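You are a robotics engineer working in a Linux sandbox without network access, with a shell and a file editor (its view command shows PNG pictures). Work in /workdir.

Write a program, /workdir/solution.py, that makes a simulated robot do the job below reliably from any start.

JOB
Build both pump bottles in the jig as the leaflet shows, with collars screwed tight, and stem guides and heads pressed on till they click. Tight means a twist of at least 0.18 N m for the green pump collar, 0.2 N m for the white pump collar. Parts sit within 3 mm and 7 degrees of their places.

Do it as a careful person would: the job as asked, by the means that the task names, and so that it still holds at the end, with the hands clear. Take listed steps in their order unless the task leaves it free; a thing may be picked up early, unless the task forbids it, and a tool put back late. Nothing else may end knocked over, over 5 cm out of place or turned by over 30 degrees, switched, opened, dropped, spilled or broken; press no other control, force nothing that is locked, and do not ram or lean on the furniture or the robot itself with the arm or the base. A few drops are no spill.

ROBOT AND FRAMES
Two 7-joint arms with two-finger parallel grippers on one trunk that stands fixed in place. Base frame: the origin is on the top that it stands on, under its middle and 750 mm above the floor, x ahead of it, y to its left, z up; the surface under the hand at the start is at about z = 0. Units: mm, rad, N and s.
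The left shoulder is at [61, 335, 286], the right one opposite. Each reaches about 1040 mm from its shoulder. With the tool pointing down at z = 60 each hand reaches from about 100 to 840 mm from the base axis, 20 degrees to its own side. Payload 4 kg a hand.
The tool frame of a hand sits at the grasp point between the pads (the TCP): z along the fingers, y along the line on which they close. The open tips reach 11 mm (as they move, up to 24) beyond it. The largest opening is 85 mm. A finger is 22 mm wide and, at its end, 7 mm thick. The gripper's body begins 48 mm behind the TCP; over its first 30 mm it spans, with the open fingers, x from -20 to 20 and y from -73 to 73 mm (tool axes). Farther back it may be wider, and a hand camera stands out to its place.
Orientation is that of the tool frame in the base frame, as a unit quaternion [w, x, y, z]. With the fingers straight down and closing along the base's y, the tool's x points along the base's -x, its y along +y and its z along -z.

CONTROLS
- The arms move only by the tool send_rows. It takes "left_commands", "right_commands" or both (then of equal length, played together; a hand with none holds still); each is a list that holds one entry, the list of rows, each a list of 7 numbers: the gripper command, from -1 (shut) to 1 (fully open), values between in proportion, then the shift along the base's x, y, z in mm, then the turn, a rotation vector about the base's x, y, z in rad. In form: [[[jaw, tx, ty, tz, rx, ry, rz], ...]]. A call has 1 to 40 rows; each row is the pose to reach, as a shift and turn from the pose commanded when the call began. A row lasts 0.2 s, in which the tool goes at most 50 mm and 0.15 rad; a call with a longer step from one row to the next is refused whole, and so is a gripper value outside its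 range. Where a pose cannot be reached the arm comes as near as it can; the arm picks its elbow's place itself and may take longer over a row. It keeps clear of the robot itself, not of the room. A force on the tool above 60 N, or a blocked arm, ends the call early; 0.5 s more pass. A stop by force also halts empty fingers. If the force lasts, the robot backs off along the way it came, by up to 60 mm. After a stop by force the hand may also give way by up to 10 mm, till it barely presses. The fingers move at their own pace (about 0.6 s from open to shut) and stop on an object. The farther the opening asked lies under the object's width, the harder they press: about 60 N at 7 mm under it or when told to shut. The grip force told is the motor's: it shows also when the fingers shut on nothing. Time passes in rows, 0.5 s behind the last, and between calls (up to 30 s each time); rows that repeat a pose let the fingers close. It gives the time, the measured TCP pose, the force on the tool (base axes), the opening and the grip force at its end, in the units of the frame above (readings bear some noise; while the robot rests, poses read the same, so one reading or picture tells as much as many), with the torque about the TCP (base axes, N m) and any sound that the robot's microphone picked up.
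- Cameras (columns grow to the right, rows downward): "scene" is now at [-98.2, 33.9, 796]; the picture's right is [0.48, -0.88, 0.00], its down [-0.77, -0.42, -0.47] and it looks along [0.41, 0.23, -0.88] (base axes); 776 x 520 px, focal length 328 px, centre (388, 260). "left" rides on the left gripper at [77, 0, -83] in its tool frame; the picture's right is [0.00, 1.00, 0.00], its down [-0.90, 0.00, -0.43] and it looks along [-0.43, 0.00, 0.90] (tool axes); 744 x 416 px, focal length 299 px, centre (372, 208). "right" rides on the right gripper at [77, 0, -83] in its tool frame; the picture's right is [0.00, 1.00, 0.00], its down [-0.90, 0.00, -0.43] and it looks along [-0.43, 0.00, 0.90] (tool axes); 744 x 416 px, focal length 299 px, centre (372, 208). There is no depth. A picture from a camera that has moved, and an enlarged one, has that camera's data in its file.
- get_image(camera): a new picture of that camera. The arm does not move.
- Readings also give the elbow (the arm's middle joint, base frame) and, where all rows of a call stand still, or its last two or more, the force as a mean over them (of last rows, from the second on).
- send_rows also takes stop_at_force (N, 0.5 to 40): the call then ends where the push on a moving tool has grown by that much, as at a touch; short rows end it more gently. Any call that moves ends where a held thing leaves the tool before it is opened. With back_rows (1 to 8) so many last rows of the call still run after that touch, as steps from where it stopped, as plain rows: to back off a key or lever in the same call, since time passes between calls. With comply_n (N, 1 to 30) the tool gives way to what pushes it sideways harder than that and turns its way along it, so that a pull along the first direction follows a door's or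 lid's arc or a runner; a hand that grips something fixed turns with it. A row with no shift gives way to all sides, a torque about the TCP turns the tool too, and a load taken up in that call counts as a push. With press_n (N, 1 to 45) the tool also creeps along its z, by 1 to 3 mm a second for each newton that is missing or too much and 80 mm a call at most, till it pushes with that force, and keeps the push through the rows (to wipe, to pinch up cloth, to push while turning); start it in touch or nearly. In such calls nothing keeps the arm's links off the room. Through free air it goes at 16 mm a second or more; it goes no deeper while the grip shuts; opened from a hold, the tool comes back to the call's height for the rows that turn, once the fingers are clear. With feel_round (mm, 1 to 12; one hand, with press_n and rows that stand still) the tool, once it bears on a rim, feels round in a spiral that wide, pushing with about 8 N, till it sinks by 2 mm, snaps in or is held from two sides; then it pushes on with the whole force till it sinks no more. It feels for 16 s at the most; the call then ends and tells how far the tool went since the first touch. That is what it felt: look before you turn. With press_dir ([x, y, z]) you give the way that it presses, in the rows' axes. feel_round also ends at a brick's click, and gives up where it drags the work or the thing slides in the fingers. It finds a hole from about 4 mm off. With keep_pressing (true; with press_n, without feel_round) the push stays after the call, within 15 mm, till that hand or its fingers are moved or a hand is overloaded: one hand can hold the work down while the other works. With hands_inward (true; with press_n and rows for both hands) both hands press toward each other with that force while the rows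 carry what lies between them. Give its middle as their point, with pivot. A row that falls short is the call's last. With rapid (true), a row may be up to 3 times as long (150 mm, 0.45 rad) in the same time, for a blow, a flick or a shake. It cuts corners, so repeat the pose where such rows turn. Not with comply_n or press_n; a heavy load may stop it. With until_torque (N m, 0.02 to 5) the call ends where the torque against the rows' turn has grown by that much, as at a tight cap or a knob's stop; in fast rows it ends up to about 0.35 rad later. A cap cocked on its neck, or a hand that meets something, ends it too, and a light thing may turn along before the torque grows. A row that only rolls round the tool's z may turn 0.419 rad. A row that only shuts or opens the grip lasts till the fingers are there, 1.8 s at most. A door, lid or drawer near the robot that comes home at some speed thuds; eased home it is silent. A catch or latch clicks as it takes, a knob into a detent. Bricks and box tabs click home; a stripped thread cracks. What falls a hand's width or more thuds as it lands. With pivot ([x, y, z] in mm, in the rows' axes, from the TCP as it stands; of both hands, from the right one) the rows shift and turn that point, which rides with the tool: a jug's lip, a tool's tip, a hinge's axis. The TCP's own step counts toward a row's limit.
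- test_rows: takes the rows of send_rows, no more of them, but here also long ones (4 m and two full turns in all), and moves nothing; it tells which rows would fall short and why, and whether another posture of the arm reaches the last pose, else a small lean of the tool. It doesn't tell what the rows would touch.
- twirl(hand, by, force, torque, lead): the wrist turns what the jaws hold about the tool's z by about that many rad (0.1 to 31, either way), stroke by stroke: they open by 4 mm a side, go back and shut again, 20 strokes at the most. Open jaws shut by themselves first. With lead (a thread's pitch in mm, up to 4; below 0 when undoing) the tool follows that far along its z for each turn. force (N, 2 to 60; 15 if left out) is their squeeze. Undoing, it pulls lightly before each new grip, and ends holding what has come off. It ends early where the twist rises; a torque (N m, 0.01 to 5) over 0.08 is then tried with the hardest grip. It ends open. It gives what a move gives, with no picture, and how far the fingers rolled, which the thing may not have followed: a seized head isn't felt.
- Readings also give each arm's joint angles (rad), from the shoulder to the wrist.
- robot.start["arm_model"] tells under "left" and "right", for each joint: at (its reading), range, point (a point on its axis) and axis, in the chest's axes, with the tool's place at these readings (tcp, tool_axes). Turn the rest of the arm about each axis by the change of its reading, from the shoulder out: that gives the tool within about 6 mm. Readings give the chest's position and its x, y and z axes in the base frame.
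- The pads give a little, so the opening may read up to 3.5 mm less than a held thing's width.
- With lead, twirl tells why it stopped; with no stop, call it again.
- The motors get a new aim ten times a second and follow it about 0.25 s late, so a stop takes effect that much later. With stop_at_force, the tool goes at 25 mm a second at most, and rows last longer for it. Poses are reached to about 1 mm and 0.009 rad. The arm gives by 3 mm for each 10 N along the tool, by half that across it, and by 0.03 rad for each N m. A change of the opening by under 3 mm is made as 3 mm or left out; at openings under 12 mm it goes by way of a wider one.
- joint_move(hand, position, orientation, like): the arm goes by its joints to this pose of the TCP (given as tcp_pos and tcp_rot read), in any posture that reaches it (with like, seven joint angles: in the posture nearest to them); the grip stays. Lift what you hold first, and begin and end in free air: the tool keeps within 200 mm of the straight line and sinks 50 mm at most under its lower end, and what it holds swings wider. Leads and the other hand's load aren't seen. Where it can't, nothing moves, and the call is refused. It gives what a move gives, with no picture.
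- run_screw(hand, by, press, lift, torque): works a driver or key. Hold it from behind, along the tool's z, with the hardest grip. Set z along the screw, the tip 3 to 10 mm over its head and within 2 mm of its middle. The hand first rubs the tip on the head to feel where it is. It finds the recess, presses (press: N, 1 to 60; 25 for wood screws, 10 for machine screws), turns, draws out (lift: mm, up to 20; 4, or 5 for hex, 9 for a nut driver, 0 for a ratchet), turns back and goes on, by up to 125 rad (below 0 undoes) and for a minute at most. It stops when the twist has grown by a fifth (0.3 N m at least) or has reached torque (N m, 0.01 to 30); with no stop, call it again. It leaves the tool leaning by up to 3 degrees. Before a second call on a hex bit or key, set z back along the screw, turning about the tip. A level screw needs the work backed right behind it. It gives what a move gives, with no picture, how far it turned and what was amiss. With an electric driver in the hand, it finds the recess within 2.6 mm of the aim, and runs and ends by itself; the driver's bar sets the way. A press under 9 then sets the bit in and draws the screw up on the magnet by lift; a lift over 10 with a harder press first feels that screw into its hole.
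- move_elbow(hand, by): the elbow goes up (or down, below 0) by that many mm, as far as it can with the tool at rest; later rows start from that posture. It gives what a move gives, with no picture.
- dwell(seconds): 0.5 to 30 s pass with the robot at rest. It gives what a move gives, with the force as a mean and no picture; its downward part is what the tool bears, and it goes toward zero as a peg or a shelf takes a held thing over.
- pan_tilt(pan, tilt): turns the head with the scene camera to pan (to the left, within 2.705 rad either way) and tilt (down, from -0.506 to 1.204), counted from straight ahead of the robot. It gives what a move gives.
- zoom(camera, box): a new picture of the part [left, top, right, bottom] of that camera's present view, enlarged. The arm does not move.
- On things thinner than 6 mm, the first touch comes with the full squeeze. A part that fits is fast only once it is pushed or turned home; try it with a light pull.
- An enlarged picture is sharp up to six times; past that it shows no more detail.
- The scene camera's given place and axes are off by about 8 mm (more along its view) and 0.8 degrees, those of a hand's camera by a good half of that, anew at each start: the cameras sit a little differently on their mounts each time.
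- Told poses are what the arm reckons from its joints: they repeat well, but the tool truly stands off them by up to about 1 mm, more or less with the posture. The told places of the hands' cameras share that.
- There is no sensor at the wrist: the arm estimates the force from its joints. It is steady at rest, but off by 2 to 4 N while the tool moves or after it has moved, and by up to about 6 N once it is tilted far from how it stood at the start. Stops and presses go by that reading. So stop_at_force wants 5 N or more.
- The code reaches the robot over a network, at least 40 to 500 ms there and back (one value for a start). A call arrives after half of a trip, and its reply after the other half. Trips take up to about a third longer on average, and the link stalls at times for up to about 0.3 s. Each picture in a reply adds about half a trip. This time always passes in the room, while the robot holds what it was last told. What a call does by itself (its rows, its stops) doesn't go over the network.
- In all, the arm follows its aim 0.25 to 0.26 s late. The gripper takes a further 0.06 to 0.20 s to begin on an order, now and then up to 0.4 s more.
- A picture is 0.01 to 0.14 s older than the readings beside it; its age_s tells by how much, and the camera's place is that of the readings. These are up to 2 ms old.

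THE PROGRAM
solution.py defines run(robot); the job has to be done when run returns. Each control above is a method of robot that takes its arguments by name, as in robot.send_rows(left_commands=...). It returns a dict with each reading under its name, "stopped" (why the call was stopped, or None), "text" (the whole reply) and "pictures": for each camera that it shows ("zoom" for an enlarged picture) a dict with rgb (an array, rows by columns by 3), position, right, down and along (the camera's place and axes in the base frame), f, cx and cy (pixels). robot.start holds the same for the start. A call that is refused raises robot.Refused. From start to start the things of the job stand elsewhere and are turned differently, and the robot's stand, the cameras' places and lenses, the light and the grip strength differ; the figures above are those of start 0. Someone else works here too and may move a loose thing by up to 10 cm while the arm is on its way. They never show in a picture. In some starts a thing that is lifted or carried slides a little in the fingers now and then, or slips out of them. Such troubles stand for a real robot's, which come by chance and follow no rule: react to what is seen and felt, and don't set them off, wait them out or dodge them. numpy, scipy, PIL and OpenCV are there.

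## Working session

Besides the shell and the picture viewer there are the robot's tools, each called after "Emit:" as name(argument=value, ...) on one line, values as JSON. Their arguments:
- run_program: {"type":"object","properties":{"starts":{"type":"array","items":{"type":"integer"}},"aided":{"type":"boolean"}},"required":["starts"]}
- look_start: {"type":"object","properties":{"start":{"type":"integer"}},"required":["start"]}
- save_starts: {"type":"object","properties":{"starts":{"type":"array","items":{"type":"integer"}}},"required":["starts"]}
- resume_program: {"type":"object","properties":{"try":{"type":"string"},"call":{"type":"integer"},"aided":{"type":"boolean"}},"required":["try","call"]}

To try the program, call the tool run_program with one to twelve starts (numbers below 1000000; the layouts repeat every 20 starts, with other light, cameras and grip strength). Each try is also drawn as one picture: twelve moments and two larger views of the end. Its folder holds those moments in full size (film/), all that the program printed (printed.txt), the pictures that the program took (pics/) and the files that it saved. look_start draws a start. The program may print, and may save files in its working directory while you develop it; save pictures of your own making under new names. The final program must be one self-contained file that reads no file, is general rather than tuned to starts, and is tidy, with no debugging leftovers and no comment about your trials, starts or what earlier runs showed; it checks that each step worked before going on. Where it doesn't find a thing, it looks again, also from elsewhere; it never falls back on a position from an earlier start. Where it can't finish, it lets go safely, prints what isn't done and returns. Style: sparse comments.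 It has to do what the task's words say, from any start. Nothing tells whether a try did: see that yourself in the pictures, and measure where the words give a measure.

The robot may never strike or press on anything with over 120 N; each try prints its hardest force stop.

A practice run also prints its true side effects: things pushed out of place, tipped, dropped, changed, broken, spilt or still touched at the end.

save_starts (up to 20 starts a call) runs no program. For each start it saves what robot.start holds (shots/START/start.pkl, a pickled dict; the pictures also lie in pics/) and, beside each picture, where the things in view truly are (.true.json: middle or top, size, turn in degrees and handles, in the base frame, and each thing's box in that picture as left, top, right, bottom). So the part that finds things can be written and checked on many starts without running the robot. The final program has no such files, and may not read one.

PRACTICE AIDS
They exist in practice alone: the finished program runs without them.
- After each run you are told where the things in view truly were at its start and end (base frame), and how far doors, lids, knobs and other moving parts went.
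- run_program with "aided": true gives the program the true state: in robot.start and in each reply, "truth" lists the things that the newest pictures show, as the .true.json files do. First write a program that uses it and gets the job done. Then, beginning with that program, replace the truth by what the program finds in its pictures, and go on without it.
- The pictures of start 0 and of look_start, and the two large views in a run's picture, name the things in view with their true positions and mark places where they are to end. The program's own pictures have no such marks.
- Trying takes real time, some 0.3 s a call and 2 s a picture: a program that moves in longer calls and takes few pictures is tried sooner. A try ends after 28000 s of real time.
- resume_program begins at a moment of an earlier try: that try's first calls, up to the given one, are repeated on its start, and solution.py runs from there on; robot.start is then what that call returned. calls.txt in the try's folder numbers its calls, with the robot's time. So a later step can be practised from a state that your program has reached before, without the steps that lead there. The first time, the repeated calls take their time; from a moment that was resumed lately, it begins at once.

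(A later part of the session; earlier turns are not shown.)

```bash
cd /workdir && cat src/g_room.py src/h_job.py src/spy.py
```

```text
# ---------------------------------------------------------------- finding the way round the work

COLOURS = ('blue', 'green'), ('brown', 'white')
SMALL_PARTS, TALL_PARTS, PATCH = vec(70, -195, 0), vec(60, 175, 0), vec(150, 125)
BOARD_TOP, BALL_FOOT = 6., 13.1
PEGS = (-100, 5.5, 14), (-60, 4.2, 19), (-20, 8, 19), (100, 4, 19)


class Pump:
    """A socket of the jig and what has been put into it."""

    def __init__(self, glass, trim, socket):
        self.glass, self.trim = glass, trim
        self.parts = {SOCKET: Part(SOCKET, glass, socket.copy())}
        self.axis = socket[:2].copy()

    def model(self, kind):
        colours = {BOTTLE: self.glass, CHAMBER: 'cream', PISTON: 'cream', BALL: 'steel', SPRING: 'steel'}
        return Part(kind, colours.get(kind, self.trim), bare=CHAMBER_BARE * (kind is CHAMBER))

    def shift(self, shift):
        self.axis = self.axis + shift[:2]
        for part in self.parts.values():
            part.foot = part.foot + shift


class Bench:
    """Both arms, and what is known of the things round them."""

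    def __init__(self, robot):
        self.robot, self.readings = robot, dict(robot.start)
        self.arms = [Arm(robot, side, self.readings) for side in SHOULDER]
        self.left, self.right = self.arms
        self.fixed = [block((-300, -1200, -200), (1200, 1200, 0)), Rod(vec(0, 0, 0), vec(0, 0, 130), 65),
                      Rod(vec(0, 0, 0), vec(-40, 0, 850), 45)]
        self.fixed += [Rod(s * vec(1, 1, 0), s + 30 * UP, 58) for s in SHOULDER.values()]
        self.fittings, self.loose, self.pumps, self.pedestals = {}, [], [], []

    def other(self, arm):
        return self.arms[arm is self.left]

    def known(self):
        return self.loose + [part for pump in self.pumps for part in pump.parts.values() if part.kind is not SOCKET]

    def ceiling(self):
        """The height over which things are carried."""
        return max([141] + [part.points()[:, 2].max() for part in self.known()]) + 18

    def solids(self, arm=None, without=()):
        things = self.fixed + [s for group in self.fittings.values() for s in group]
        things += [s for part in self.known() if part not in without for s in part.solids()]
        return things + (self.other(arm).solids() if arm else [])

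    def make_way(self, arm):
        self.other(arm).park(self.solids(self.other(arm)))

    def set_jig(self, sockets):
        self.sockets, self.jig = sockets, sockets.mean(0) * vec(1, 1, 0)
        along = unit(sockets[0] - sockets[1])
        self.jig_axes = np.stack([np.cross(along, UP), along, UP], 1)
        self.fittings['jig'] = [Box(self.jig + UP * JIG_TOP / 2, self.jig_axes, (50.5, 90.5, JIG_TOP / 2))]

    def find_jig(self):
        """Finds the jig, the wall and the leaflet roughly, with the head's camera."""
        view = View(self.robot.start['pictures']['scene'])
        pan, tilt = self.readings['head pan, tilt']
        for turned in (0, .35, -.35, None):
            sockets = find_rings(view, vec(300, 100, 0), 500, 2.)
            if sockets is not None:
                break
            if turned is None:
                raise Trouble('the jig is not to be seen')
            if not turned:
                for arm in self.arms:
                    arm.park(self.solids(arm))
            self.robot.pan_tilt(pan=pan + turned, tilt=tilt)
            view = View(self.robot.get_image(camera='scene')['pictures']['scene'])
        self.set_jig(sockets)
        self.borders = [(point - self.jig, inward) for _, point, inward in room_borders(view, self.jig)]
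        self.fence()
        self.fittings['parts board'] = [block(self.jig + vec(-200, -400, 0), self.jig + vec(300, -90, 70))]
        self.fittings['rack'] = [block(self.jig + vec(-130, 90, 0), self.jig + vec(300, 400, 145))]

    def fence(self):
        """Keeps the arms off the wall, the leaflet and the unexplored side of the table."""
        (wall, into_wall), (leaflet, into_leaflet) = self.borders
        axes = np.stack([into_wall, np.cross(UP, into_wall), UP], 1)
        self.fittings['wall'] = [Box(self.jig + wall + 195 * into_wall, axes, (200, 1500, 1500))]
        axes = np.stack([into_leaflet, np.cross(UP, into_leaflet), UP], 1) @ about(1, .38)
        self.fittings['leaflet'] = [Box(self.jig + leaflet + axes @ vec(292, 0, 0), axes, (300, 900, 310))]
        self.fittings['clutter'] = [block((170, -1100, 0), (1100, self.jig[1] - 430, 270))]

    def calibrate(self, arm):
        """Fits the camera's mounting and the jig's place to views of the two rings."""
        self.make_way(arm)
        views, edges = [], []
        roll = np.pi / 2 if arm is self.left else -np.pi / 2
        for way, shift in ((1, -115), (1, 55), (-1, 55), (-1, -115), (0, -80), (0, 30), (2, -30)):
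            arm.vantage(self.jig + vec(0, shift, JIG_TOP), 235, UP, [way * roll], self.solids(arm))
            view = arm.look(self.jig + grid([-65, 65], [-105, 105], [JIG_TOP]).reshape(-1, 3) @ self.jig_axes.T)
            rough = find_rings(view, self.jig, 140, 1.)
            note('cal', arm.side, arm.p, arm.joints(), rough is not None)  #dbg
            if rough is None:
                continue
            views.append(view)
            edges.append([ring_edge(view, centre) for centre in rough])
            if len(views) >= 4:
                arm.first_view.correct(fit_rings(views[-4:], edges[-4:], rough)[1])
                sockets, correction, misfit = fit_rings(views[-4:], edges[-4:], rough, more=pad_misfit(arm.first_view, arm.first_gap))
                if misfit < .5:
                    self.set_jig(sockets)
                    bare = sockets.mean(0) + grid([-44, -40, 40, 44], [-6, 0, 6], [0]).reshape(-1, 3) @ self.jig_axes.T
                    arm.correction = correction
                    arm.cast = np.median([tones(view.rectified(bare)) for view in views], (0, 1)) * vec(0, 1, 1)
                    note('fit', sockets[:, :2].ravel(), correction, arm.cast, round(misfit, 3))  #dbg
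                    return
        raise Trouble(f'the {arm.side} camera does not see the jig well')

    def follow_jig(self, arm):
        """Looks whether the jig has been moved; what stands in it goes along."""
        self.make_way(arm)
        arm.vantage(self.jig + JIG_TOP * UP, 380, UP, [np.pi / 2, -np.pi / 2], self.solids(arm))
        view = arm.look(self.jig + grid([-200, 200], [-200, 200], [JIG_TOP]).reshape(-1, 3))
        rough = find_rings(view, self.jig, 230, 1.)
        if rough is not None:
            sockets, _, misfit = fit_rings([view], [[ring_edge(view, centre) for centre in rough]], rough, arm.correction)
            note('jig', sockets - self.sockets, misfit)  #dbg
            if misfit < .8 and norm(sockets - self.sockets).max() > 2:
                for pump, shift in zip(self.pumps, sockets - self.sockets):
                    pump.shift(shift)
                self.set_jig(sockets)

    def views_of(self, arm, centre, half):
        """Pictures of a level patch from four sides."""
        self.make_way(arm)
        corners, views = centre + grid([-half[0], half[0]], [-half[1], half[1]], [0]).reshape(-1, 3), []
        for azimuth in np.radians([-45, 45, 135, -135]):
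            arm.vantage(centre, max(2.6 * half[1], 230) + centre[2] / 2, unit(UP + .55 * heading(azimuth)), [0, np.pi], self.solids(arm))
            views.append(develop(arm.look(corners), centre))
        return views

    def find_board(self, views, centre):
        """Finds the parts board by its outline; the balls are looked for on its pedestals."""
        span = np.arange(-250, 250, 1.)
        X = grid(centre[0] + span, centre[1] + span, [BOARD_TOP])[:, :, 0]
        mask = (hull(views, 'not wood', X) > .6) & (clearance(X[..., None, :], 0, self.fittings['jig'] + self.fittings['leaflet']) > 5)
        mask = cv2.morphologyEx(np.uint8(mask), cv2.MORPH_OPEN, cv2.getStructuringElement(cv2.MORPH_ELLIPSE, (81, 81)))
        for contour in cv2.findContours(mask, cv2.RETR_EXTERNAL, cv2.CHAIN_APPROX_NONE)[0]:
            corners = cv2.boxPoints(cv2.minAreaRect(contour))[:, ::-1] + X[0, 0, :2]
            short, long = sorted(np.diff(corners[:3], axis=0), key=norm)
            note('board', corners.mean(0), norm(long), norm(short), np.degrees(np.arctan(long[1] / long[0])))  #dbg
            if abs(norm(long) - 244) < 12 and abs(norm(short) - 124) < 12:
                middle, axes = vec(*corners.mean(0), 0), about(2, np.arctan(long[1] / long[0]))
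                places = {x: [middle + axes @ vec(x, y, 0) for y in (-35, 25)] for x, _, _ in PEGS}
                self.fittings['parts board'] = [Box(middle, axes, (122, 62, BOARD_TOP))]
                self.fittings['pegs'] = [Rod(foot, foot + top * UP, radius) for x, radius, top in PEGS for foot in places[x]]
                self.pedestals = [foot + BALL_FOOT * UP for foot in places[PEGS[0][0]]]
                return

    def find_rack(self, chambers):
        if len(chambers) == 2 and abs(norm(chambers[0].foot - chambers[1].foot) - 70) < 4:
            along = unit((chambers[0].foot - chambers[1].foot) * vec(1, 1, 0))
            middle = (chambers[0].foot + chambers[1].foot) / 2 * vec(1, 1, 0)
            axes = np.stack([np.cross(along, UP), along, UP], 1)
            self.fittings['rack'] = [Box(middle + (RACK_TOP - 3) * UP, axes, (30, 70, 3))]
            self.fittings['rack posts'] = [Box(middle + axes @ vec(0, y, 62), axes, (28, 6, 62)) for y in (-62, 62)]

    def screens(self, without=()):
        boxes = [box for name in ('jig', 'rack') for box in self.fittings.get(name, ())]
        return boxes + [box for part in self.known() if part not in without for box in part.screens()]

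    def missing(self):
        """Models of the parts whose place is not known."""
        models = [pump.model(kind) for pump in self.pumps for kind in ORDER]
        for part in self.known() + [arm.held for arm in self.arms if arm.held]:
            models.remove(next(model for model in models if str(model) == str(part)))
        return models

    def survey(self, centre, half, kinds, tumbled=False):
        """Looks over a patch of the table afresh, for the given kinds and for what was there before."""
        tall = tumbled or BOTTLE in kinds or CHAMBER in kinds
        arm = self.left if centre[1] > self.jig[1] - 60 else self.right
        views = self.views_of(arm, vec(*centre[:2], 70 if tall else 15), half)
        low, high = vec(*centre[:2] - half - 45, 1), vec(*centre[:2] + half + 45, 200 if tumbled else 146 if tall else 64)
        stale = [part for part in self.loose if (abs(part.middle() - centre)[:2] < half).all()
                 and (tall or part.kind not in (BOTTLE, CHAMBER))]
        self.loose = [part for part in self.loose if part not in stale]
        kinds = {*kinds, *(part.kind for part in stale)}
        if BALL in kinds:
            self.find_board(views, centre)
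            balls = [Part(BALL, 'steel', foot) for foot in self.pedestals]
            balls = [part for part in balls if not any(overlap(part, other) for other in self.loose)]
            self.loose += balls[:sum(model.kind is BALL for model in self.missing())]
        for group in ([CHAMBER], [kind for kind in ORDER if kind is not CHAMBER and (tumbled or kind is not BALL)]):
            wanted = [model for model in self.missing() if model.kind in kinds and model.kind in group]
            solids = self.fixed + [solid for name in ('jig', 'wall', 'leaflet') for solid in self.fittings[name]]
            solids += [solid for part in self.known() for solid in part.solids()]
            screens = self.screens() if self.fittings.get('rack posts') else self.fittings['jig']
            found = search(wanted, views, low, high, solids, screens, tumbled) if wanted else []
            self.loose += found
            self.find_rack([part for part in found if part.kind is CHAMBER])
            for part in found: note('found', part, part.foot, part.R[:, 2], round(part.score, 2))  #dbg

    def explore(self):
        self.find_jig()
        self.calibrate(self.right)
        self.pumps = [Pump(glass, trim, socket) for (glass, trim), socket in zip(COLOURS, self.sockets)]
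        self.survey(self.jig + SMALL_PARTS, PATCH, ORDER[2:])
        self.calibrate(self.left)
        self.survey(self.jig + TALL_PARTS, PATCH, ORDER[:2])
# ---------------------------------------------------------------- the job

LANDMARKS = {BOTTLE: [SOCKET], CHAMBER: [BOTTLE], BALL: [CHAMBER], SPRING: [CHAMBER], PISTON: [CHAMBER],
             COLLAR: [CHAMBER, PISTON], GUIDE: [PISTON, COLLAR], HEAD: [PISTON, GUIDE]}
BARE = {CHAMBER: CHAMBER_BARE, PISTON: 32.}
NUDGES = [vec(0, 0, 0)] + [reach * heading(k * np.pi / 2 + reach) for reach in (.9, 1.8) for k in (0, 2, 1, 3)]


class Job(Bench):

    def go(self, arm, p, R, u):
        if not arm.travel(p, R, u, self.solids(arm)):
            raise Trouble(f'the {arm.side} arm finds no free way')

    def study(self, arm, parts, margin):
        X = np.concatenate([part.points() for part in parts])
        return develop(arm.look(np.concatenate([X + margin * way for way in CIRCLE[::12]])), parts[0].middle())

    def options(self, part, pump):
        """The ways to take a part and put it into the pump; either end of a lying spring may go in first."""
        ways = [part]
        if part.kind is SPRING and lean(part.R[:, 2]) > 1:
            ways.append(Part(SPRING, part.colour, part.at(SPRING.height), part.R @ about(0, np.pi)))
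        solids = self.solids(None, [part]), self.solids(None, [part, *pump.parts.values()])
        for arm in self.arms:
            swap = .6 * (abs(self.other(arm).joints() - PARKED)[:6].max() > .2)
            for way in ways:
                for cost, plan in plans(arm, way, pump.axis, self.jig_axes, self.ceiling(), *solids):
                    yield cost + swap, plan, part, way.R

    def choose(self, kind, pump):
        """The cheapest way to take a suitable part and put it into the pump."""
        for patch in self.patches(kind):
            options = [option for part in self.loose if str(part) == str(pump.model(kind)) for option in self.options(part, pump)]
            if options:
                cost, plan, part, R = min(options, key=lambda option: option[0])
                note('plan', cost)  #dbg
                if (R != part.R).any():
                    part.foot, part.R = part.at(kind.height), R
                return plan, part
            if patch is not None:
                self.survey(*patch)
        raise Trouble(f'no {pump.model(kind)} can be found and reached')

    def patches(self, kind):
        """Where to look for a part that is not where it was."""
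        usual = self.jig + (TALL_PARTS if kind in (BOTTLE, CHAMBER) else SMALL_PARTS)
        centres = [self.last_seen.get(kind, usual), usual, self.jig + vec(30, 0, 0), usual + vec(-130, 0, 0), usual + vec(130, 0, 0)]
        return [(centre, PATCH, [kind], kind in self.dropped) for centre in centres] + [None]

    def take(self, plan, part):
        arm, kind = plan.arm, part.kind
        self.make_way(arm)
        arm.grip(plan.opening)
        self.go(arm, *plan.pick)
        self.loose.remove(part)
        self.last_seen[kind] = part.middle()
        views = [self.study(arm, [part], 20)]
        p, R = part.foot + part.R @ plan.grip[0], part.R @ plan.grip[1]
        arm.move(p - HOVER * R[:, 2], R)
        views.append(self.study(arm, [part], 12))
        screens = self.screens()
        if kind is BALL:
            seen = moved(part, np.r_[level_shift([part], views, screens, 3)[0], 0, 0, 0])
            seen = fit(seen, views, screens, leeway(vec(1, 1, .4), .001), ())
        else:
            seen = settled(fit(part, views, screens), views, screens)
        change = difference(seen, part)
        note('take', part, arm.side, 'slant %.2f' % lean(-plan.grip[1][:, 2]), plan.opening, seen.foot, seen.R[:, 2], change, round(rating(seen, views, screens), 2))  #dbg
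        if rating(seen, views, screens) < .3:
            raise Trouble(f'the {part} is not where it was')
        self.loose.append(seen)
        p, R = seen.foot + seen.R @ plan.grip[0], seen.R @ plan.grip[1]
        if norm(change[:3]) > 6 or norm(change[3:]) > .3 or finger_room(p[None], R[None], [plan.opening], self.solids(None, [seen])) < -1:
            raise Trouble(f'the {part} has to be taken another way')
        arm.move(p - 32 * R[:, 2], R)
        arm.resync()
        if arm.line(p, R, 3., stop_at_force=7) and norm(arm.p - p) > 2:
            raise Trouble(f'the fingers met something on their way to the {part}')
        note('   at', (arm.measured()[0] - p) @ R, rotvec(R.T @ arm.measured()[1]) * 100)  #dbg
        arm.grip(0)
        self.loose.remove(seen)
        p, R = arm.measured()
        held = seen.carried(-R.T @ p, R.T)
        held = moved(held, np.r_[0, -held.at(kind.levels[0])[1], 0, rotvec(swing(held.R[:, 2], unit(held.R[:, 2] * vec(1, 0, 1))))])
        arm.held, arm.origin = held, (seen, plan.pick)
        note('   gap', arm.gap)  #dbg
        arm.holding()
        arm.line(arm.p + 25 * UP, step=6.)
        self.dropped.add(kind)
        arm.move(arm.p + (self.ceiling() - arm.holding().points()[:, 2].min()) * UP)
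        arm.holding()

    def sight(self, arm, pump, kinds):
        """Measures where the pump's axis is and how the part sits in the hand."""
        marks = [pump.parts[kind] for kind in kinds]
        held = [arm.holding()] if arm.held else []
        view = self.study(arm, marks + held, 7)
        if held:
            p, R = view.hand
            held = [in_hand(arm.held.carried(p, R), view)]
            arm.held = held[0].carried(-R.T @ p, R.T)
        screens = [box for part in held for box in part.screens()] + self.screens(pump.parts.values())
        shift, score = level_shift(marks, [view], screens, 5)
        note('   sight', shift, round(score, 2), pump.axis + shift[:2])  #dbg
        if score < .3:
            raise Trouble(f'the {marks[0]} is not where it was put')
        pump.shift(shift)

    def pose_for(self, arm, foot):
        """The tool's pose that sets the held part upright with its foot there."""
        R = swing(arm.R @ arm.held.R[:, 2], UP) @ arm.R
        if arm.held.kind is HEAD:
            R = goals(HEAD, self.jig_axes)[0] @ arm.held.R.T
        return foot - R @ arm.held.foot, R

    def feel_in(self, arm, pump, nudge):
        """Lowers the held part into the pump; returns whether it got down to its rest."""
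        kind, axis = arm.held.kind, vec(*pump.axis, 0) + nudge
        arm.move(*self.pose_for(arm, axis + kind.entry * UP))
        arm.resync()
        arm.move(*self.pose_for(arm, axis + kind.entry * UP))
        note('   over', arm.holding().foot - axis, arm.holding().R[:, 2] * 100)  #dbg
        rest = rest_height(kind, -arm.held.R.T @ arm.held.foot, arm.held.R.T)
        stopped = arm.line(arm.p + (rest - 2.5 * (rest == kind.rest) - kind.entry) * UP, step=1.2, stop_at_force=7)
        foot = arm.holding().foot
        note('   felt', foot - axis, bool(stopped), arm.read('ft_force'))  #dbg
        return foot[2] < rest + 2.5

    def press(self, arm, pump):
        """Presses the held part on, harder and harder, till it clicks."""
        kind, aim = arm.held.kind, arm.read('tcp_pos')
        outward, last = unit((aim - SHOULDER[arm.side]) * vec(1, 1, 0)), 4
        for force in (10, 17, 24, 31, 38, 45, 45):
            back = (aim - arm.read('tcp_pos')) * vec(1, 1, 0) - .06 * (force - last) * outward
            reply = arm.rows(np.outer(np.minimum(np.arange(1, 9) / 4, 1), np.r_[back, 0, 0, 0]), press_n=force,
                             press_dir=[0, 0, -1], keep_pressing=True)
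            last = force
            note('   press', force, arm.holding().foot - vec(*pump.axis, 0), arm.read('ft_force'))  #dbg
            if any(sound in reply['text'] for sound in ('snap', 'click')):
                return
        raise Trouble(f'the {arm.held} does not click')

    def put_in(self, plan, pump):
        arm, kind = plan.arm, plan.arm.held.kind
        self.go(arm, *plan.place)
        for k, nudge in enumerate([NUDGES[0], *NUDGES]):
            if k < 2:
                self.sight(arm, pump, LANDMARKS[kind])
                p, R = self.pose_for(arm, vec(*pump.axis, self.ceiling() - 10))
                arm.move(p, R)
            if self.feel_in(arm, pump, nudge):
                break
            arm.move(arm.p + 3 * UP)
            if not k:
                arm.move(p, R)
                arm.move(*plan.place[:2])
        else:
            raise Trouble(f'the {arm.held} does not go in')
        if kind in (GUIDE, HEAD):
            self.press(arm, pump)
        arm.ease()
        part = arm.holding()
        arm.grip(kind.width + 10)
        arm.held = None
        self.check(arm, pump, part, plan)

    def check(self, arm, pump, part, plan):
        """Looks from two sides whether a part that was let go sits where it should."""
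        kind = part.kind
        part.foot, part.bare = vec(*pump.axis, kind.rest if kind is COLLAR else kind.seat), BARE.get(kind, 0.)
        part.R = swing(part.R[:, 2], UP) @ part.R
        mark = pump.parts[CHAMBER] if kind in (BALL, SPRING) else part
        self.last_seen[kind] = part.middle()
        arm.move(arm.p + (max(self.ceiling(), part.at(kind.height)[2] + 18) + 30 - arm.p[2]) * UP)
        views = [self.study(arm, [mark], 8)]
        arm.move(*plan.place[:2])
        views.append(self.study(arm, [mark], 8))
        screens = self.screens(pump.parts.values())
        seen = moved(mark, np.r_[level_shift([mark], views, screens, 3)[0], 0, 0, 0])
        seen = fit(seen, views, screens, leeway(2, .03, .1), ())
        change, sharp = difference(seen, mark), sharpness(seen, views, screens)
        note('   check', part, change, sharp)  #dbg
        if sharp.mean() < .3 or abs(change[2]) > 3 or lean(seen.R[:, 2]) > .1:
            raise Trouble(f'the {part} does not sit in its place')
        pump.parts[kind] = part
        pump.shift(change[:3] * vec(1, 1, 0))
        self.dropped.discard(kind)

    def plan_screwing(self, pump):
        """Which hand holds the bottle and how, and the other hand's stroke."""
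        options, own = [], list(pump.parts.values())
        solids = self.solids(None, own)
        for holder in self.arms:
            for cost, stops, R, u in holds(holder, pump.axis, self.ceiling(), solids):
                elbow = forward(holder.side, u)[2]
                X, radii = holder.spheres(stops[-1], R, elbow, stops[-1] - HAND * R[:, 2], 60)
                more, first, length = stroke(self.other(holder), pump.axis, self.ceiling(), solids + [ball(x, r) for x, r in zip(X, radii)])
                options.append((cost + more, holder, (stops, R, u), first, length))
        best = min(options, key=lambda option: option[0], default=[np.inf])
        if best[0] > 99:
            raise Trouble(f'the {pump.glass} bottle cannot be held')
        note('screw plan', best[0], best[1].side, best[2][1][:, 2], best[4])  #dbg
        return best[1:]

    def twist(self, arm):
        """The mean torque on a still hand against a clockwise turn."""
        readings = []
        for _ in range(3):
            arm.call('dwell', seconds=.5)
            readings.append(arm.read('wrist_torque')[2])
        note('   twists', readings, self.other(arm).read('wrist_torque'))  #dbg
        return np.mean(readings)

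    def screw(self, pump):
        """Screws a collar tight with one hand while the other holds the bottle."""
        holder, (stops, R, u), first, length = self.plan_screwing(pump)
        arm, collar = self.other(holder), pump.parts[COLLAR]
        self.make_way(holder)
        holder.grip(85)
        self.go(holder, stops[0], R, u)
        if holder.line(stops[1], step=5., stop_at_force=7):
            raise Trouble(f'the hand met something on its way to the {pump.glass} bottle')
        holder.grip(53)
        note('   hold', holder.gap, holder.read('grasp_force'), holder.read('ft_force'))  #dbg
        arm.grip(COLLAR_GAP)
        self.go(arm, *first)
        self.sight(arm, pump, [PISTON, COLLAR])
        R, lead = first[1], 4 / (2 * np.pi)
        above = COLLAR.levels[0] + 1 + tip_reach(COLLAR.width)
        arm.move(vec(*pump.axis, self.ceiling() + 8), R)
        turned = 0
        while turned < 24:
            arm.line(vec(*pump.axis, collar.foot[2] + above), R, 8.)
            arm.grip(COLLAR.width - 3.5)
            count = int(np.ceil(length / .2))
            start, height = arm.measured()[1], arm.read('tcp_pos')[2]
            reply = arm.rows(np.outer(np.arange(1, count + 1) / count, [0, 0, -lead * length, 0, 0, -length]), press_n=7, until_torque=.3)
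            rolled = -rotvec(arm.measured()[1] @ start.T)[2]
            turned += rolled
            collar.foot[2] = max(collar.foot[2] + min(arm.read('tcp_pos')[2] - height, 0), COLLAR.seat)
            note('   stroke', round(rolled, 2), round(turned, 2), arm.read('tcp_pos'), round(arm.read('tcp_pos')[2] - height, 1), arm.gap, arm.read('grasp_force'), arm.read('ft_force'), arm.read('wrist_torque'), holder.read('wrist_torque'), reply['stopped'])  #dbg
            tight = reply['stopped'] and turned > 6
            if tight:
                arm.rows(np.outer(np.arange(1, 6) / 5, [0, 0, 0, 0, 0, -.15]))
                twist = self.twist(arm)
            arm.ease()
            arm.grip(COLLAR_GAP)
            if tight and twist - self.twist(arm) > .3:
                break
        else:
            raise Trouble(f'the {collar} does not get tight')
        collar.foot[2] = COLLAR.seat
        arm.move(vec(*arm.p[:2], self.ceiling() + 30))
        holder.grip(85)
        self.make_way(holder)
        holder.move(stops[0])

    def build(self):
        self.last_seen, self.dropped = {}, set()
        self.explore()
        for kind in ORDER:
            for pump in self.pumps:
                plan, part = self.choose(kind, pump)
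                self.take(plan, part)
                self.put_in(plan, pump)
                if kind is COLLAR:
                    self.screw(pump)
        for arm in self.arms:
            arm.park(self.solids(arm))


def run(robot):
    Job(robot).build()

import sys, pickle, time, traceback
np.set_printoptions(precision=2, suppress=True, linewidth=220)
_spy = None
def note(*a):
    print('[%d %.0fs]' % (len(_spy.log), _spy.now) if _spy else '', *a, flush=True)
class Spy:
    def __init__(s, robot):
        s._r = robot; s.start = robot.start; s.Refused = robot.Refused; s.now = 0
        s.log = [('start', {}, s._slim(robot.start))]; s.truth = {}
    def _slim(s, r):
        r = dict(r)
        r['pictures'] = {k: {a: b for a, b in p.items() if a != 'rgb'} for k, p in (r.get('pictures') or {}).items()}
        return r
    def __getattr__(s, name):
        f = getattr(s._r, name)
        def g(**k):
            try: r = f(**k)
            except s.Refused as e:
                s.log.append((name, k, str(e))); raise
            s.log.append((name, k, s._slim(r))); s.now = r.get('time', s.now)
            x = [l for l in r['text'].split('\n') if l.startswith(('heard', 'stopped')) or 'leant' in l]
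            if x: note('   TEXT', name, x)
            return r
        return g
_run = run
def run(robot):
    global _spy
    so = sys.stdout; sys.stdout = open('out.txt', 'w'); _spy = Spy(robot); t0 = time.process_time()
    try: _run(_spy)
    except Exception: traceback.print_exc(file=sys.stdout)
    finally:
        note('cpu %.0f' % (time.process_time() - t0))
        pickle.dump(_spy.log, open('log.pkl', 'wb')); sys.stdout.close(); sys.stdout = so
        print(''.join(l[:200] for l in open('out.txt').readlines()[-3:]))
```

```bash
cd /workdir && cat src/b_view.py src/d_fit.py
```

```text
# ---------------------------------------------------------------- pictures

class View:
    """A picture with its camera's corrected place and axes."""

    def __init__(self, picture, cast=np.zeros(3)):
        self.rgb = np.asarray(picture['rgb'])
        self.height, self.width = self.rgb.shape[:2]
        self.f = picture['f']
        self.middle = vec(picture['cx'] - .5, picture['cy'] - .5)
        axes = np.stack([picture['right'], picture['down'], picture['along']], 1)
        self.told = vec(*picture['position']), Rotation.from_matrix(axes).as_matrix()
        self.eye, self.axes = self.told
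        self.cast, self.hand, self.screens = cast, None, []

    def correct(self, correction):
        place, axes = self.told
        self.eye, self.axes = place + axes @ correction[:3], axes @ turn(correction[3:] / 100)

    def project(self, X):
        q = (X - self.eye) @ self.axes
        return q[..., :2] / np.maximum(q[..., 2:], 1) * self.f + self.middle

    def scale(self, X):
        """Pixels to the millimetre at X."""
        return self.f / np.maximum((X - self.eye) @ self.axes[:, 2], 1)

    def rays(self, uv):
        return np.concatenate([(uv - self.middle) / self.f, np.ones(uv.shape[:-1] + (1,))], -1) @ self.axes.T

    def on_plane(self, uv, z):
        ray = self.rays(uv)
        return self.eye + ray * ((z - self.eye[2]) / ray[..., 2:])

    def shows(self, uv, border=3):
        return ((uv > border) & (uv < vec(self.width, self.height) - 1 - border)).all(-1)

    def rectified(self, X):
        return sample(self.rgb, self.project(X)).astype(np.float32)


def sample(image, uv):
    flat = uv.reshape(-1, 2).astype(np.float32)
    count = len(flat)
    flat = np.pad(flat, ((0, -count % 512), (0, 0))).reshape(-1, 512, 2)
    values = cv2.remap(image, flat, None, cv2.INTER_LINEAR, borderMode=cv2.BORDER_REPLICATE)
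    return values.reshape(-1, *image.shape[2:])[:count].reshape(uv.shape[:-1] + image.shape[2:])


def tones(rgb):
    """Log brightness, redness and blueness."""
    r, g, b = np.moveaxis(np.log(rgb.astype(np.float32) + 8), -1, 0)
    return np.stack([(r + g + b) / 3, r - g, b - g], -1)


def strongest(values, offsets):
    """Where each row of values peaks, between the samples, and how high; the ends do not count."""
    rows, index = np.arange(len(values)), values[:, 1:-1].argmax(1) + 1
    a, b, c = (values[rows, index + k] for k in (-1, 0, 1))
    place = index + np.clip(.5 * (a - c) / np.minimum(a - 2 * b + c, -1e-9), -1, 1)
    return np.interp(place, np.arange(len(offsets)), offsets), b * (b >= np.maximum(a, c))


def bright_edge(view, X, toward, reach):
    """Pixels near the points X where the picture turns brighter toward the given side, and which points have one."""
    offsets = np.linspace(-reach, reach, 61)
    bright = view.rectified(X[:, None] + toward[:, None] * offsets[:, None]).sum(-1)
    shift, strength = strongest(ndimage.gaussian_filter1d(bright, 3, axis=1, order=1, mode='nearest'), offsets)
    uv = view.project(X + toward * shift[:, None])
    return uv, view.shows(uv) & (strength > .5 * np.median(strength))


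# ---------------------------------------------------------------- the jig and the room round it

JIG_TOP, RING_RADIUS, SOCKET_SPACING = 32., 40., 94.


def find_rings(view, centre, reach, step):
    """Rough centres of the blue and the orange ring, or None."""
    span = np.arange(-reach, reach, step)
    X = grid(centre[0] + span, centre[1] + span, [JIG_TOP])[:, :, 0]
    rgb = view.rectified(X)
    blue = (rgb[..., 2] - rgb[..., 0]) / (rgb.sum(-1) + 30) * view.shows(view.project(X))
    radius = norm(grid(*[np.arange(-(48 // step), 48 // step + 1) * step] * 2))
    band, round_it = (abs(radius - 36.5) < 3), (abs(radius - 44) < 2.5) | (abs(radius - 29.5) < 2)
    kernel = (band / band.sum() - round_it / round_it.sum()).astype(np.float32)
    response = cv2.filter2D(blue.astype(np.float32), -1, kernel)

    def peaks(r):
        at = np.argwhere((r == ndimage.maximum_filter(r, 7)) & (r > .025))
        return [(r[i, j], X[i, j]) for i, j in at]
    pairs = [(min(a, b), A, B) for a, A in peaks(response) for b, B in peaks(-response)
             if abs(norm(A - B) - SOCKET_SPACING) < 7]
    return np.array(max(pairs, key=lambda pair: pair[0])[1:]) if pairs else None


def ring_edge(view, centre):
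    """Pixels on the outer edge of a coloured ring."""
    rays = heading(np.linspace(0, 2 * np.pi, 90, endpoint=False))
    uv, found = bright_edge(view, centre + RING_RADIUS * rays, rays, 3.)
    return uv[found]


def pad_misfit(view, gap):
    """Finds two sharp edges on each fingertip; returns a function that tells how far off the camera sees them."""
    p, R = view.hand
    rows = [(side * (gap / 2 + 1.35), z, side, 0) for side in (-1, 1) for z in np.linspace(8, 34, 12)]
    rows += [(side * (gap / 2 + y), 37.4, 0, 1) for side in (-1, 1) for y in np.linspace(2.7, 5.7, 10)]
    X = p + np.array([(PAD_HALF, y, tip_reach(gap) - z) for y, z, _, _ in rows]) @ R.T
    toward = np.array([(0, y, z) for _, _, y, z in rows]) @ R.T
    uv, found = bright_edge(view, X, toward, 2.5)

    def misfit(correction):
        view.correct(correction)
        return 8 * ((view.eye - X) * unit(np.cross(view.rays(uv), np.cross(toward, R[:, 0])))).sum(1)[found]
    return misfit


def fit_rings(views, edges, rough, correction=None, more=lambda correction: []):
    """Socket centres from the rings' edges; without a correction given, the camera's is fitted too."""
    blue, orange = rough

    def sockets(x):
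        return vec(x[0], x[1], JIG_TOP) + np.outer([.5, -.5], SOCKET_SPACING * heading(x[2]))

    def misfit(x):
        parts = [[4 * (x[3] - RING_RADIUS)]]
        if correction is None:
            parts += [x[4:] / vec(8, 8, 12, 1, 1, 1), more(x[4:])]
        for view, rings in zip(views, edges):
            view.correct(x[4:] if correction is None else correction)
            parts += [norm(view.on_plane(uv, JIG_TOP) - c) - x[3] for uv, c in zip(rings, sockets(x))]
        return np.concatenate(parts)
    x = np.r_[(blue + orange)[:2] / 2, np.arctan2(*(blue - orange)[1::-1]), RING_RADIUS, np.zeros(6 * (correction is None))]
    for scale in (2., .5):
        x = least_squares(misfit, x, loss='soft_l1', f_scale=scale).x
    return sockets(x), x[4:], np.median(abs(misfit(x)))


def best_border(view, score, origins, directions, length):
    """Of the given lines on the table, the one across which score rises most (toward the line's left)."""
    along = np.linspace(*length, 60)[:, None]
    best = -np.inf, None, None
    for direction in directions:
        left = np.cross(UP, direction)
        line = origins[:, None, None] + (along * direction)[:, None] + vec(-11, -5, 5, 11)[:, None] * left
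        values = score(tones(view.rectified(line)))
        rise = np.maximum(values[..., 2:].min(-1) - values[..., :2].max(-1), 0).mean(1)
        rise = ndimage.gaussian_filter1d(rise, 1.5)
        best = max(best, (rise.max(), origins[rise.argmax()], left), key=lambda b: b[0])
    return best


def room_borders(view, jig):
    """The foot lines of the wall and of the leaflet, each as a point and the way into it."""
    def not_wood(t):
        return 1 - np.clip((t[..., 1] - t[..., 2] - .3) / .2, 0, 1)
    foot = vec(jig[0], jig[1], 0)
    wall = best_border(view, not_wood, foot + np.outer(np.arange(250, 600, 2), [0, 1, 0]),
                       heading(np.radians(np.arange(-4, 5))), (100, 480))
    leaflet = best_border(view, lambda t: not_wood(t) * (t[..., 0] > 4.2), foot + np.outer(np.arange(150, 450, 2), [1, 0, 0]),
                          heading(np.radians(np.arange(-110, -69, 2))), (-90, 230))
    return wall, leaflet
# ---------------------------------------------------------------- matching parts to pictures

def ramp(values, zero, one):
    return np.clip((values - zero) / (one - zero), 0, 1)


def blurred(image, sigma):
    return cv2.GaussianBlur(image, (0, 0), max(sigma, .6))


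def develop(view, X):
    """Adds a view's tones, and maps of how well each pixel suits each colour of part near X."""
    scale = view.scale(X)
    view.tones = (tones(blurred(view.rgb.astype(np.float32), .1 * scale)) - view.cast).astype(np.float32)
    bright, red, blue = np.moveaxis(blurred(view.tones, .4 * scale), -1, 0)
    warm = red - blue
    green = ramp(-red - blue, .03, .11) * ramp(warm, .1, -.1)
    board = warm[(warm > -.36) & (warm < -.17) & (green < .1)]
    board = np.median(board) if board.size > warm.size / 20 else -.27
    light = view.tones[..., 0]
    ripple = blurred(abs(light - cv2.medianBlur(np.uint8(light * 40), 2 * int(1.5 * scale + .5) + 1) / np.float32(40)), 1.2 * scale)
    pale = ramp(warm, board + .04, board + .1) * ramp(warm, .35, .15) * (1 - green)
    disc = cv2.getStructuringElement(cv2.MORPH_ELLIPSE, (2 * int(2 * scale) + 1,) * 2)
    steel = cv2.morphologyEx(pale, cv2.MORPH_CLOSE, disc) * ramp(ripple, .012, .028)
    wood = np.median(bright[warm > .4]) if (warm > .4).any() else 0
    view.maps = {'green': green, 'white': pale, 'cream': pale, 'steel': steel, 'blue': ramp(warm, -.3, -.42),
                 'brown': ramp(warm, -.1, .1) * ramp(bright - wood, .1, .4), 'not wood': ramp(warm, .35, .05)}
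    return view


def find_edges(view, part, uv, normals, inner, reach, fine):
    """How far outward of each outline pixel the picture's edge lies (mm), and how plain it is (0 to 1)."""
    scale = view.scale(part.middle())
    blur = max(.8 / scale, reach / 7) if fine else max(reach / 5, 1 / scale)
    step = blur / 1.5
    offsets = np.arange(-round(reach / step) - 3, round(reach / step) + 4) * step
    line = uv[:, None] + normals[:, None] * scale * offsets[:, None]
    slope = 3.8 * ndimage.gaussian_filter1d(sample(view.tones if fine else view.maps[part.colour], line), 1.5, 1, 1, mode='nearest')
    response = np.tanh(norm(slope * vec(1, 3, 3)) / .6) if fine else -slope * ~inner[:, None]
    shift, _ = strongest(response * np.exp(-.7 * (offsets / reach) ** 2), offsets)
    at = np.clip(np.round((shift - offsets[0]) / step).astype(int), 0, len(offsets) - 1)
    return shift, ramp(response[np.arange(len(uv)), at], .1, .6)


def moved(part, change):
    """A copy shifted by change[:3] and turned about its middle by change[3:]."""
    new, R, middle = copy.copy(part), turn(change[3:]), part.middle()
    new.foot, new.R = middle + change[:3] + R @ (part.foot - middle), R @ part.R
    return new


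def difference(part, other):
    """The change that takes other to part; a roll about a round part's axis does not count."""
    R = part.R @ other.R.T if part.kind is HEAD else swing(other.R[:, 2], part.R[:, 2])
    return np.r_[part.middle() - other.middle(), rotvec(R)]


def leeway(shift, tilt, roll=None, axes=np.eye(3)):
    """The stiffness that holds a fit near a guess which may be off by these spreads along and about the axes."""
    spread = np.r_[np.broadcast_to(shift, 3), np.broadcast_to(tilt, 2), roll or np.max(tilt)]
    frame = np.kron(np.eye(2), axes)
    return frame @ np.diag(spread ** -2.) @ frame.T


FREE = leeway(30, 2.)
COARSE, FINE = (6, 6, 4, 4, 3, 2.5, 2), (1.5, 1.2, 1, .8, .8)


def fit(guess, views, screens=(), stiffness=FREE, coarse=COARSE, fine=FINE):
    """Moves a guess till its outline lies on the edges in the views."""
    part = guess
    if guess.kind is SPRING and coarse:
        coarse, fine = (*coarse, 2, 2, 2), ()
    if guess.kind is BOTTLE:
        coarse, fine = (), (*(1.5 * reach for reach in coarse), *fine)
    for k, reach in enumerate((*coarse, *fine)):
        A, b = stiffness + leeway(2 * reach, .1 * reach), -stiffness @ difference(part, guess)
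        for view in views:
            X, uv, normals, inner = part.outline(view, screens)
            if len(X) < 5:
                continue
            shift, weight = find_edges(view, part, uv, normals, inner, reach, k >= len(coarse))
            weight = weight / (1 + (2 * shift / reach) ** 2) * (8 / reach) ** 2 / 10
            across = np.c_[normals, -(normals * (uv - view.middle)).sum(1) / view.f] @ view.axes.T
            J = np.c_[across, np.cross(X - part.middle(), across)]
            A, b = A + (J.T * weight) @ J, b + J.T @ (weight * shift)
        part = moved(part, np.linalg.solve(A, b))
    return part


def edge_scores(parts, views, screens, changes):
    """For many small changes of the parts' poses at once, how well their outlines lie on edges (0 to 1)."""
    total, count = 0, 1e-9
    for view in views:
        scale = view.scale(parts[0].middle())
        smooth = blurred(view.tones, .2 * scale)
        for part in parts:
            X, _, normals, _ = part.outline(view, screens)
            if len(X):
                uv = view.project(part.middle() + changes[:, None, :3] + (X - part.middle()) @ turn(changes[:, 3:]).swapaxes(1, 2))
                step = normals * max(.4 * scale, 1)
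                contrast = norm((sample(smooth, uv + step) - sample(smooth, uv - step)) * vec(1, 3, 3))
                total, count = total + np.tanh(contrast / .3).sum(1), count + len(X)
    return total / count + np.zeros(len(changes))


def level_shift(parts, views, screens, reach):
    """The level shift that lays the parts' outlines best on edges, and how well they lie there."""
    shift = np.zeros(6)
    for span in (np.arange(-reach, reach + .1, .4), np.linspace(-.4, .4, 9)):
        changes = shift + grid(span, span, *[[0]] * 4).reshape(-1, 6)
        scores = edge_scores(parts, views, screens, changes)
        shift = changes[np.argmax(scores - .004 * norm(changes))]
    return shift[:3], scores.max()


def in_hand(expected, view):
    """Where a held part is; it can only have slid or turned along the pads."""
    R = view.hand[1]
    x, z, pitch = grid(np.arange(-3, 3.1, .5), np.arange(-4, 10.1, .5), np.arange(-10, 11) * .03 * (expected.kind is not BALL)).reshape(-1, 3).T
    changes = np.c_[np.outer(x, R[:, 0]) + np.outer(z, R[:, 2]), np.outer(pitch, R[:, 1])]
    scores = edge_scores([expected], [view], (), changes)
    best = np.argmax(scores - .012 * abs(x) - .008 * abs(z) - .25 * abs(pitch))
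    slid = scores[best] > scores[(abs(x) < 1.1) & (abs(z) < 1.1) & (abs(pitch) < .04)].max() + .08
    guess = moved(expected, changes[best] * slid)
    part = fit(guess, [view], (), leeway(vec(1, .4, 1.5) if slid else vec(.3, .3, .3), vec(.004, .04 if slid else .006), .02, R), (), (1.5, 1, .8, .8))
    note('   in hand', slid, np.r_[x[best], z[best], pitch[best]], round(scores[best], 2), difference(part, expected) @ np.kron(np.eye(2), R))  #dbg
    return part


def support(part, views, screens=()):
    """For each view, how well the part's colour fills its outline and ends there, and how many points tell."""
    scores, counts = [], []
    for view in views:
        X, uv, normals, inner = part.outline(view, screens)
        uv, out = uv[~inner], normals[~inner] * view.scale(part.middle())
        values = sample(view.maps[part.colour], uv[:, None] + out[:, None] * vec(-2.5, -1.2, 1.3, 2.5)[:, None]) if len(uv) else np.zeros((1, 4))
        scores.append(np.maximum(values[:, :2].mean(1) - values[:, 2:].mean(1), 0).mean())
        counts.append(len(uv))
    return vec(*scores), vec(*counts)


def sharpness(part, views, screens=()):
    """For each view, the share of the outline that lies on an edge."""
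    shares = []
    for view in views:
        X, uv, normals, inner = part.outline(view, screens)
        shift, weight = find_edges(view, part, uv, normals, inner, 1.5, True) if len(uv) else (np.zeros(1), np.zeros(1))
        shares.append((weight * ramp(abs(shift), 1, .4)).mean())
    return vec(*shares)


def rating(part, views, screens=()):
    """From 0 to 1, how well the views bear a part out."""
    scores, counts = support(part, views, screens)
    if part.kind in (BOTTLE, BALL):
        X = part.middle() + .6 * (part.points() - part.middle())
        scores = ramp(vec(*[sample(view.maps[part.colour], view.project(X)).mean() for view in views]), 0, .3)
        scores = scores * sharpness(part, views, screens)
    elif part.kind is not SPRING:
        scores = np.sqrt(scores * sharpness(part, views, screens))
    weights = ramp(counts / max(counts.max(), 30), .15, .6)
    return scores @ weights / max(weights.sum(), min(len(views), 2))


# ---------------------------------------------------------------- searching a space for parts

VOXEL = 2.


def hull(views, colour, X):
    """How far the views agree that each point has the colour."""
    values = []
    for view in views:
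        uv = view.project(X)
        values.append(np.where(view.shows(uv), sample(view.maps[colour], uv), np.float32(2)))
    values = np.sort(values, 0)
    return np.where(values[1] < 2, (values[0] + values[1]) / 2, 0)


def attitudes(kind, steepest):
    rings = [(0, 1), (.4, 6), (.8, 12), (1.2, 16), (1.57, 16), (2.2, 8), (3.1, 1)]
    axes = np.array([heading(2 * np.pi * k / count) * np.sin(slant) + UP * np.cos(slant)
                     for slant, count in rings if slant <= steepest for k in range(count)])
    rolls = about(2, np.arange(16 if kind is HEAD else 1) * np.pi / 8)
    return (swing(UP, axes)[:, None] @ rolls).reshape(-1, 3, 3)


def stencil(model):
    """Points in a part and points just round it, from its middle, and their weights."""
    X = model.middle() + np.random.default_rng(0).uniform(-1, 1, (60000, 3)) * max(model.kind.height - model.bare, 64) * .65
    X, hollow = X[X[:, 2] > model.bare], model.kind.mouth * (model.kind is COLLAR)
    depth = clearance(X[:, None], 0, model.solids())
    within, round_it = X[(depth < -.5) & (norm(X[:, :2]) > hollow)][:40], X[(depth > 2.5) & (depth < 5.5)][:60]
    return np.r_[within, round_it] - model.middle(), np.r_[np.ones(len(within)) / len(within), -np.ones(len(round_it)) / len(round_it)]


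def candidates(model, volume, low, steepest, count):
    """The poses at which a part's shape best suits a volume of its colour, well apart from each other."""
    points, weights = stencil(model)
    border = int(norm(points).max() / VOXEL) + 2
    padded = np.pad(volume, border).astype(np.float32)
    strides = np.array(padded.strides) // padded.itemsize
    places = 2 * np.argwhere(ndimage.maximum_filter(volume, 11 if model.kind is COLLAR else 3)[::2, ::2, ::2] > .45)
    if not len(places):
        return
    turns, at = attitudes(model.kind, steepest), (places + border) @ strides
    scores = np.array([padded.ravel()[at[:, None] + np.round(points @ R.T / VOXEL).astype(int) @ strides] @ weights for R in turns])
    for _ in range(count):
        k, i = np.unravel_index(scores.argmax(), scores.shape)
        if scores[k, i] < .15:
            return
        yield Part(model.kind, model.colour, low + VOXEL * places[i] - turns[k] @ model.middle(), turns[k], model.bare)
        pointer = turns[:, :, 0 if model.kind is HEAD else 2]
        alike = pointer @ pointer[k] > (-2 if model.kind is SPRING else .5)
        scores[np.ix_(alike, norm(places - places[i]) * VOXEL < max(13, model.kind.width * .8))] = 0


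def settled(part, views, screens=()):
    """The fit of a part that is at rest: one that nearly stands or nearly lies does so exactly."""
    axis = part.R[:, 2]
    lying = abs(axis[2]) < .12 and part.kind in (SPRING, BOTTLE)
    if lean(axis) > .12 and not lying and part.kind is not BALL:
        return part
    guess = moved(part, np.r_[0, 0, 0, rotvec(swing(axis, unit(axis * vec(1, 1, 0)) if lying else UP))])
    return fit(guess, views, screens, leeway(3, .002, .3), coarse=(2,))


def overlap(part, other):
    return clearance(np.array([part.at(h) for h in np.linspace(part.bare, part.kind.height, 7)[1:-1]]), 0, other.solids()) < 2


def search(wanted, views, low, high, solids, screens, tumbled):
    """Looks for the wanted parts (models at the origin) in a box of space; returns those that it finds."""
    X = grid(*[np.arange(a, b, VOXEL) for a, b in zip(low, high)]).astype(np.float32)
    volumes, found = {}, []
    for model in {str(model): model for model in wanted}.values():
        if model.colour not in volumes:
            volume = volumes[model.colour] = hull(views, model.colour, X)
            volume[volume > 0] *= clearance(X[volume > 0][:, None], 0, solids, 4) > 1.5
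        guesses = [*candidates(model, volumes[model.colour], low, 0, 6)]
        if tumbled or model.kind in (SPRING, PISTON):
            guesses += candidates(model, volumes[model.colour], low, 3.2 if tumbled else 1.6, 8)
        for guess in guesses:
            part = settled(fit(guess, views, screens), views, screens)
            part.score = rating(part, views, screens) * (part.points()[:, 2].min() > -3) - .02 * lean(part.R[:, 2])
            found.append(part)
    chosen = []
    for part in sorted(found, key=lambda part: -part.score + .3 * (part.kind is SPRING)):
        needed = sum(str(model) == str(part) for model in wanted) - sum(str(other) == str(part) for other in chosen)
        if needed and part.score > .45 and not any(overlap(part, other) or overlap(other, part) for other in chosen):
            chosen.append(part)
    search.found = found  #dbg
    return chosen
```

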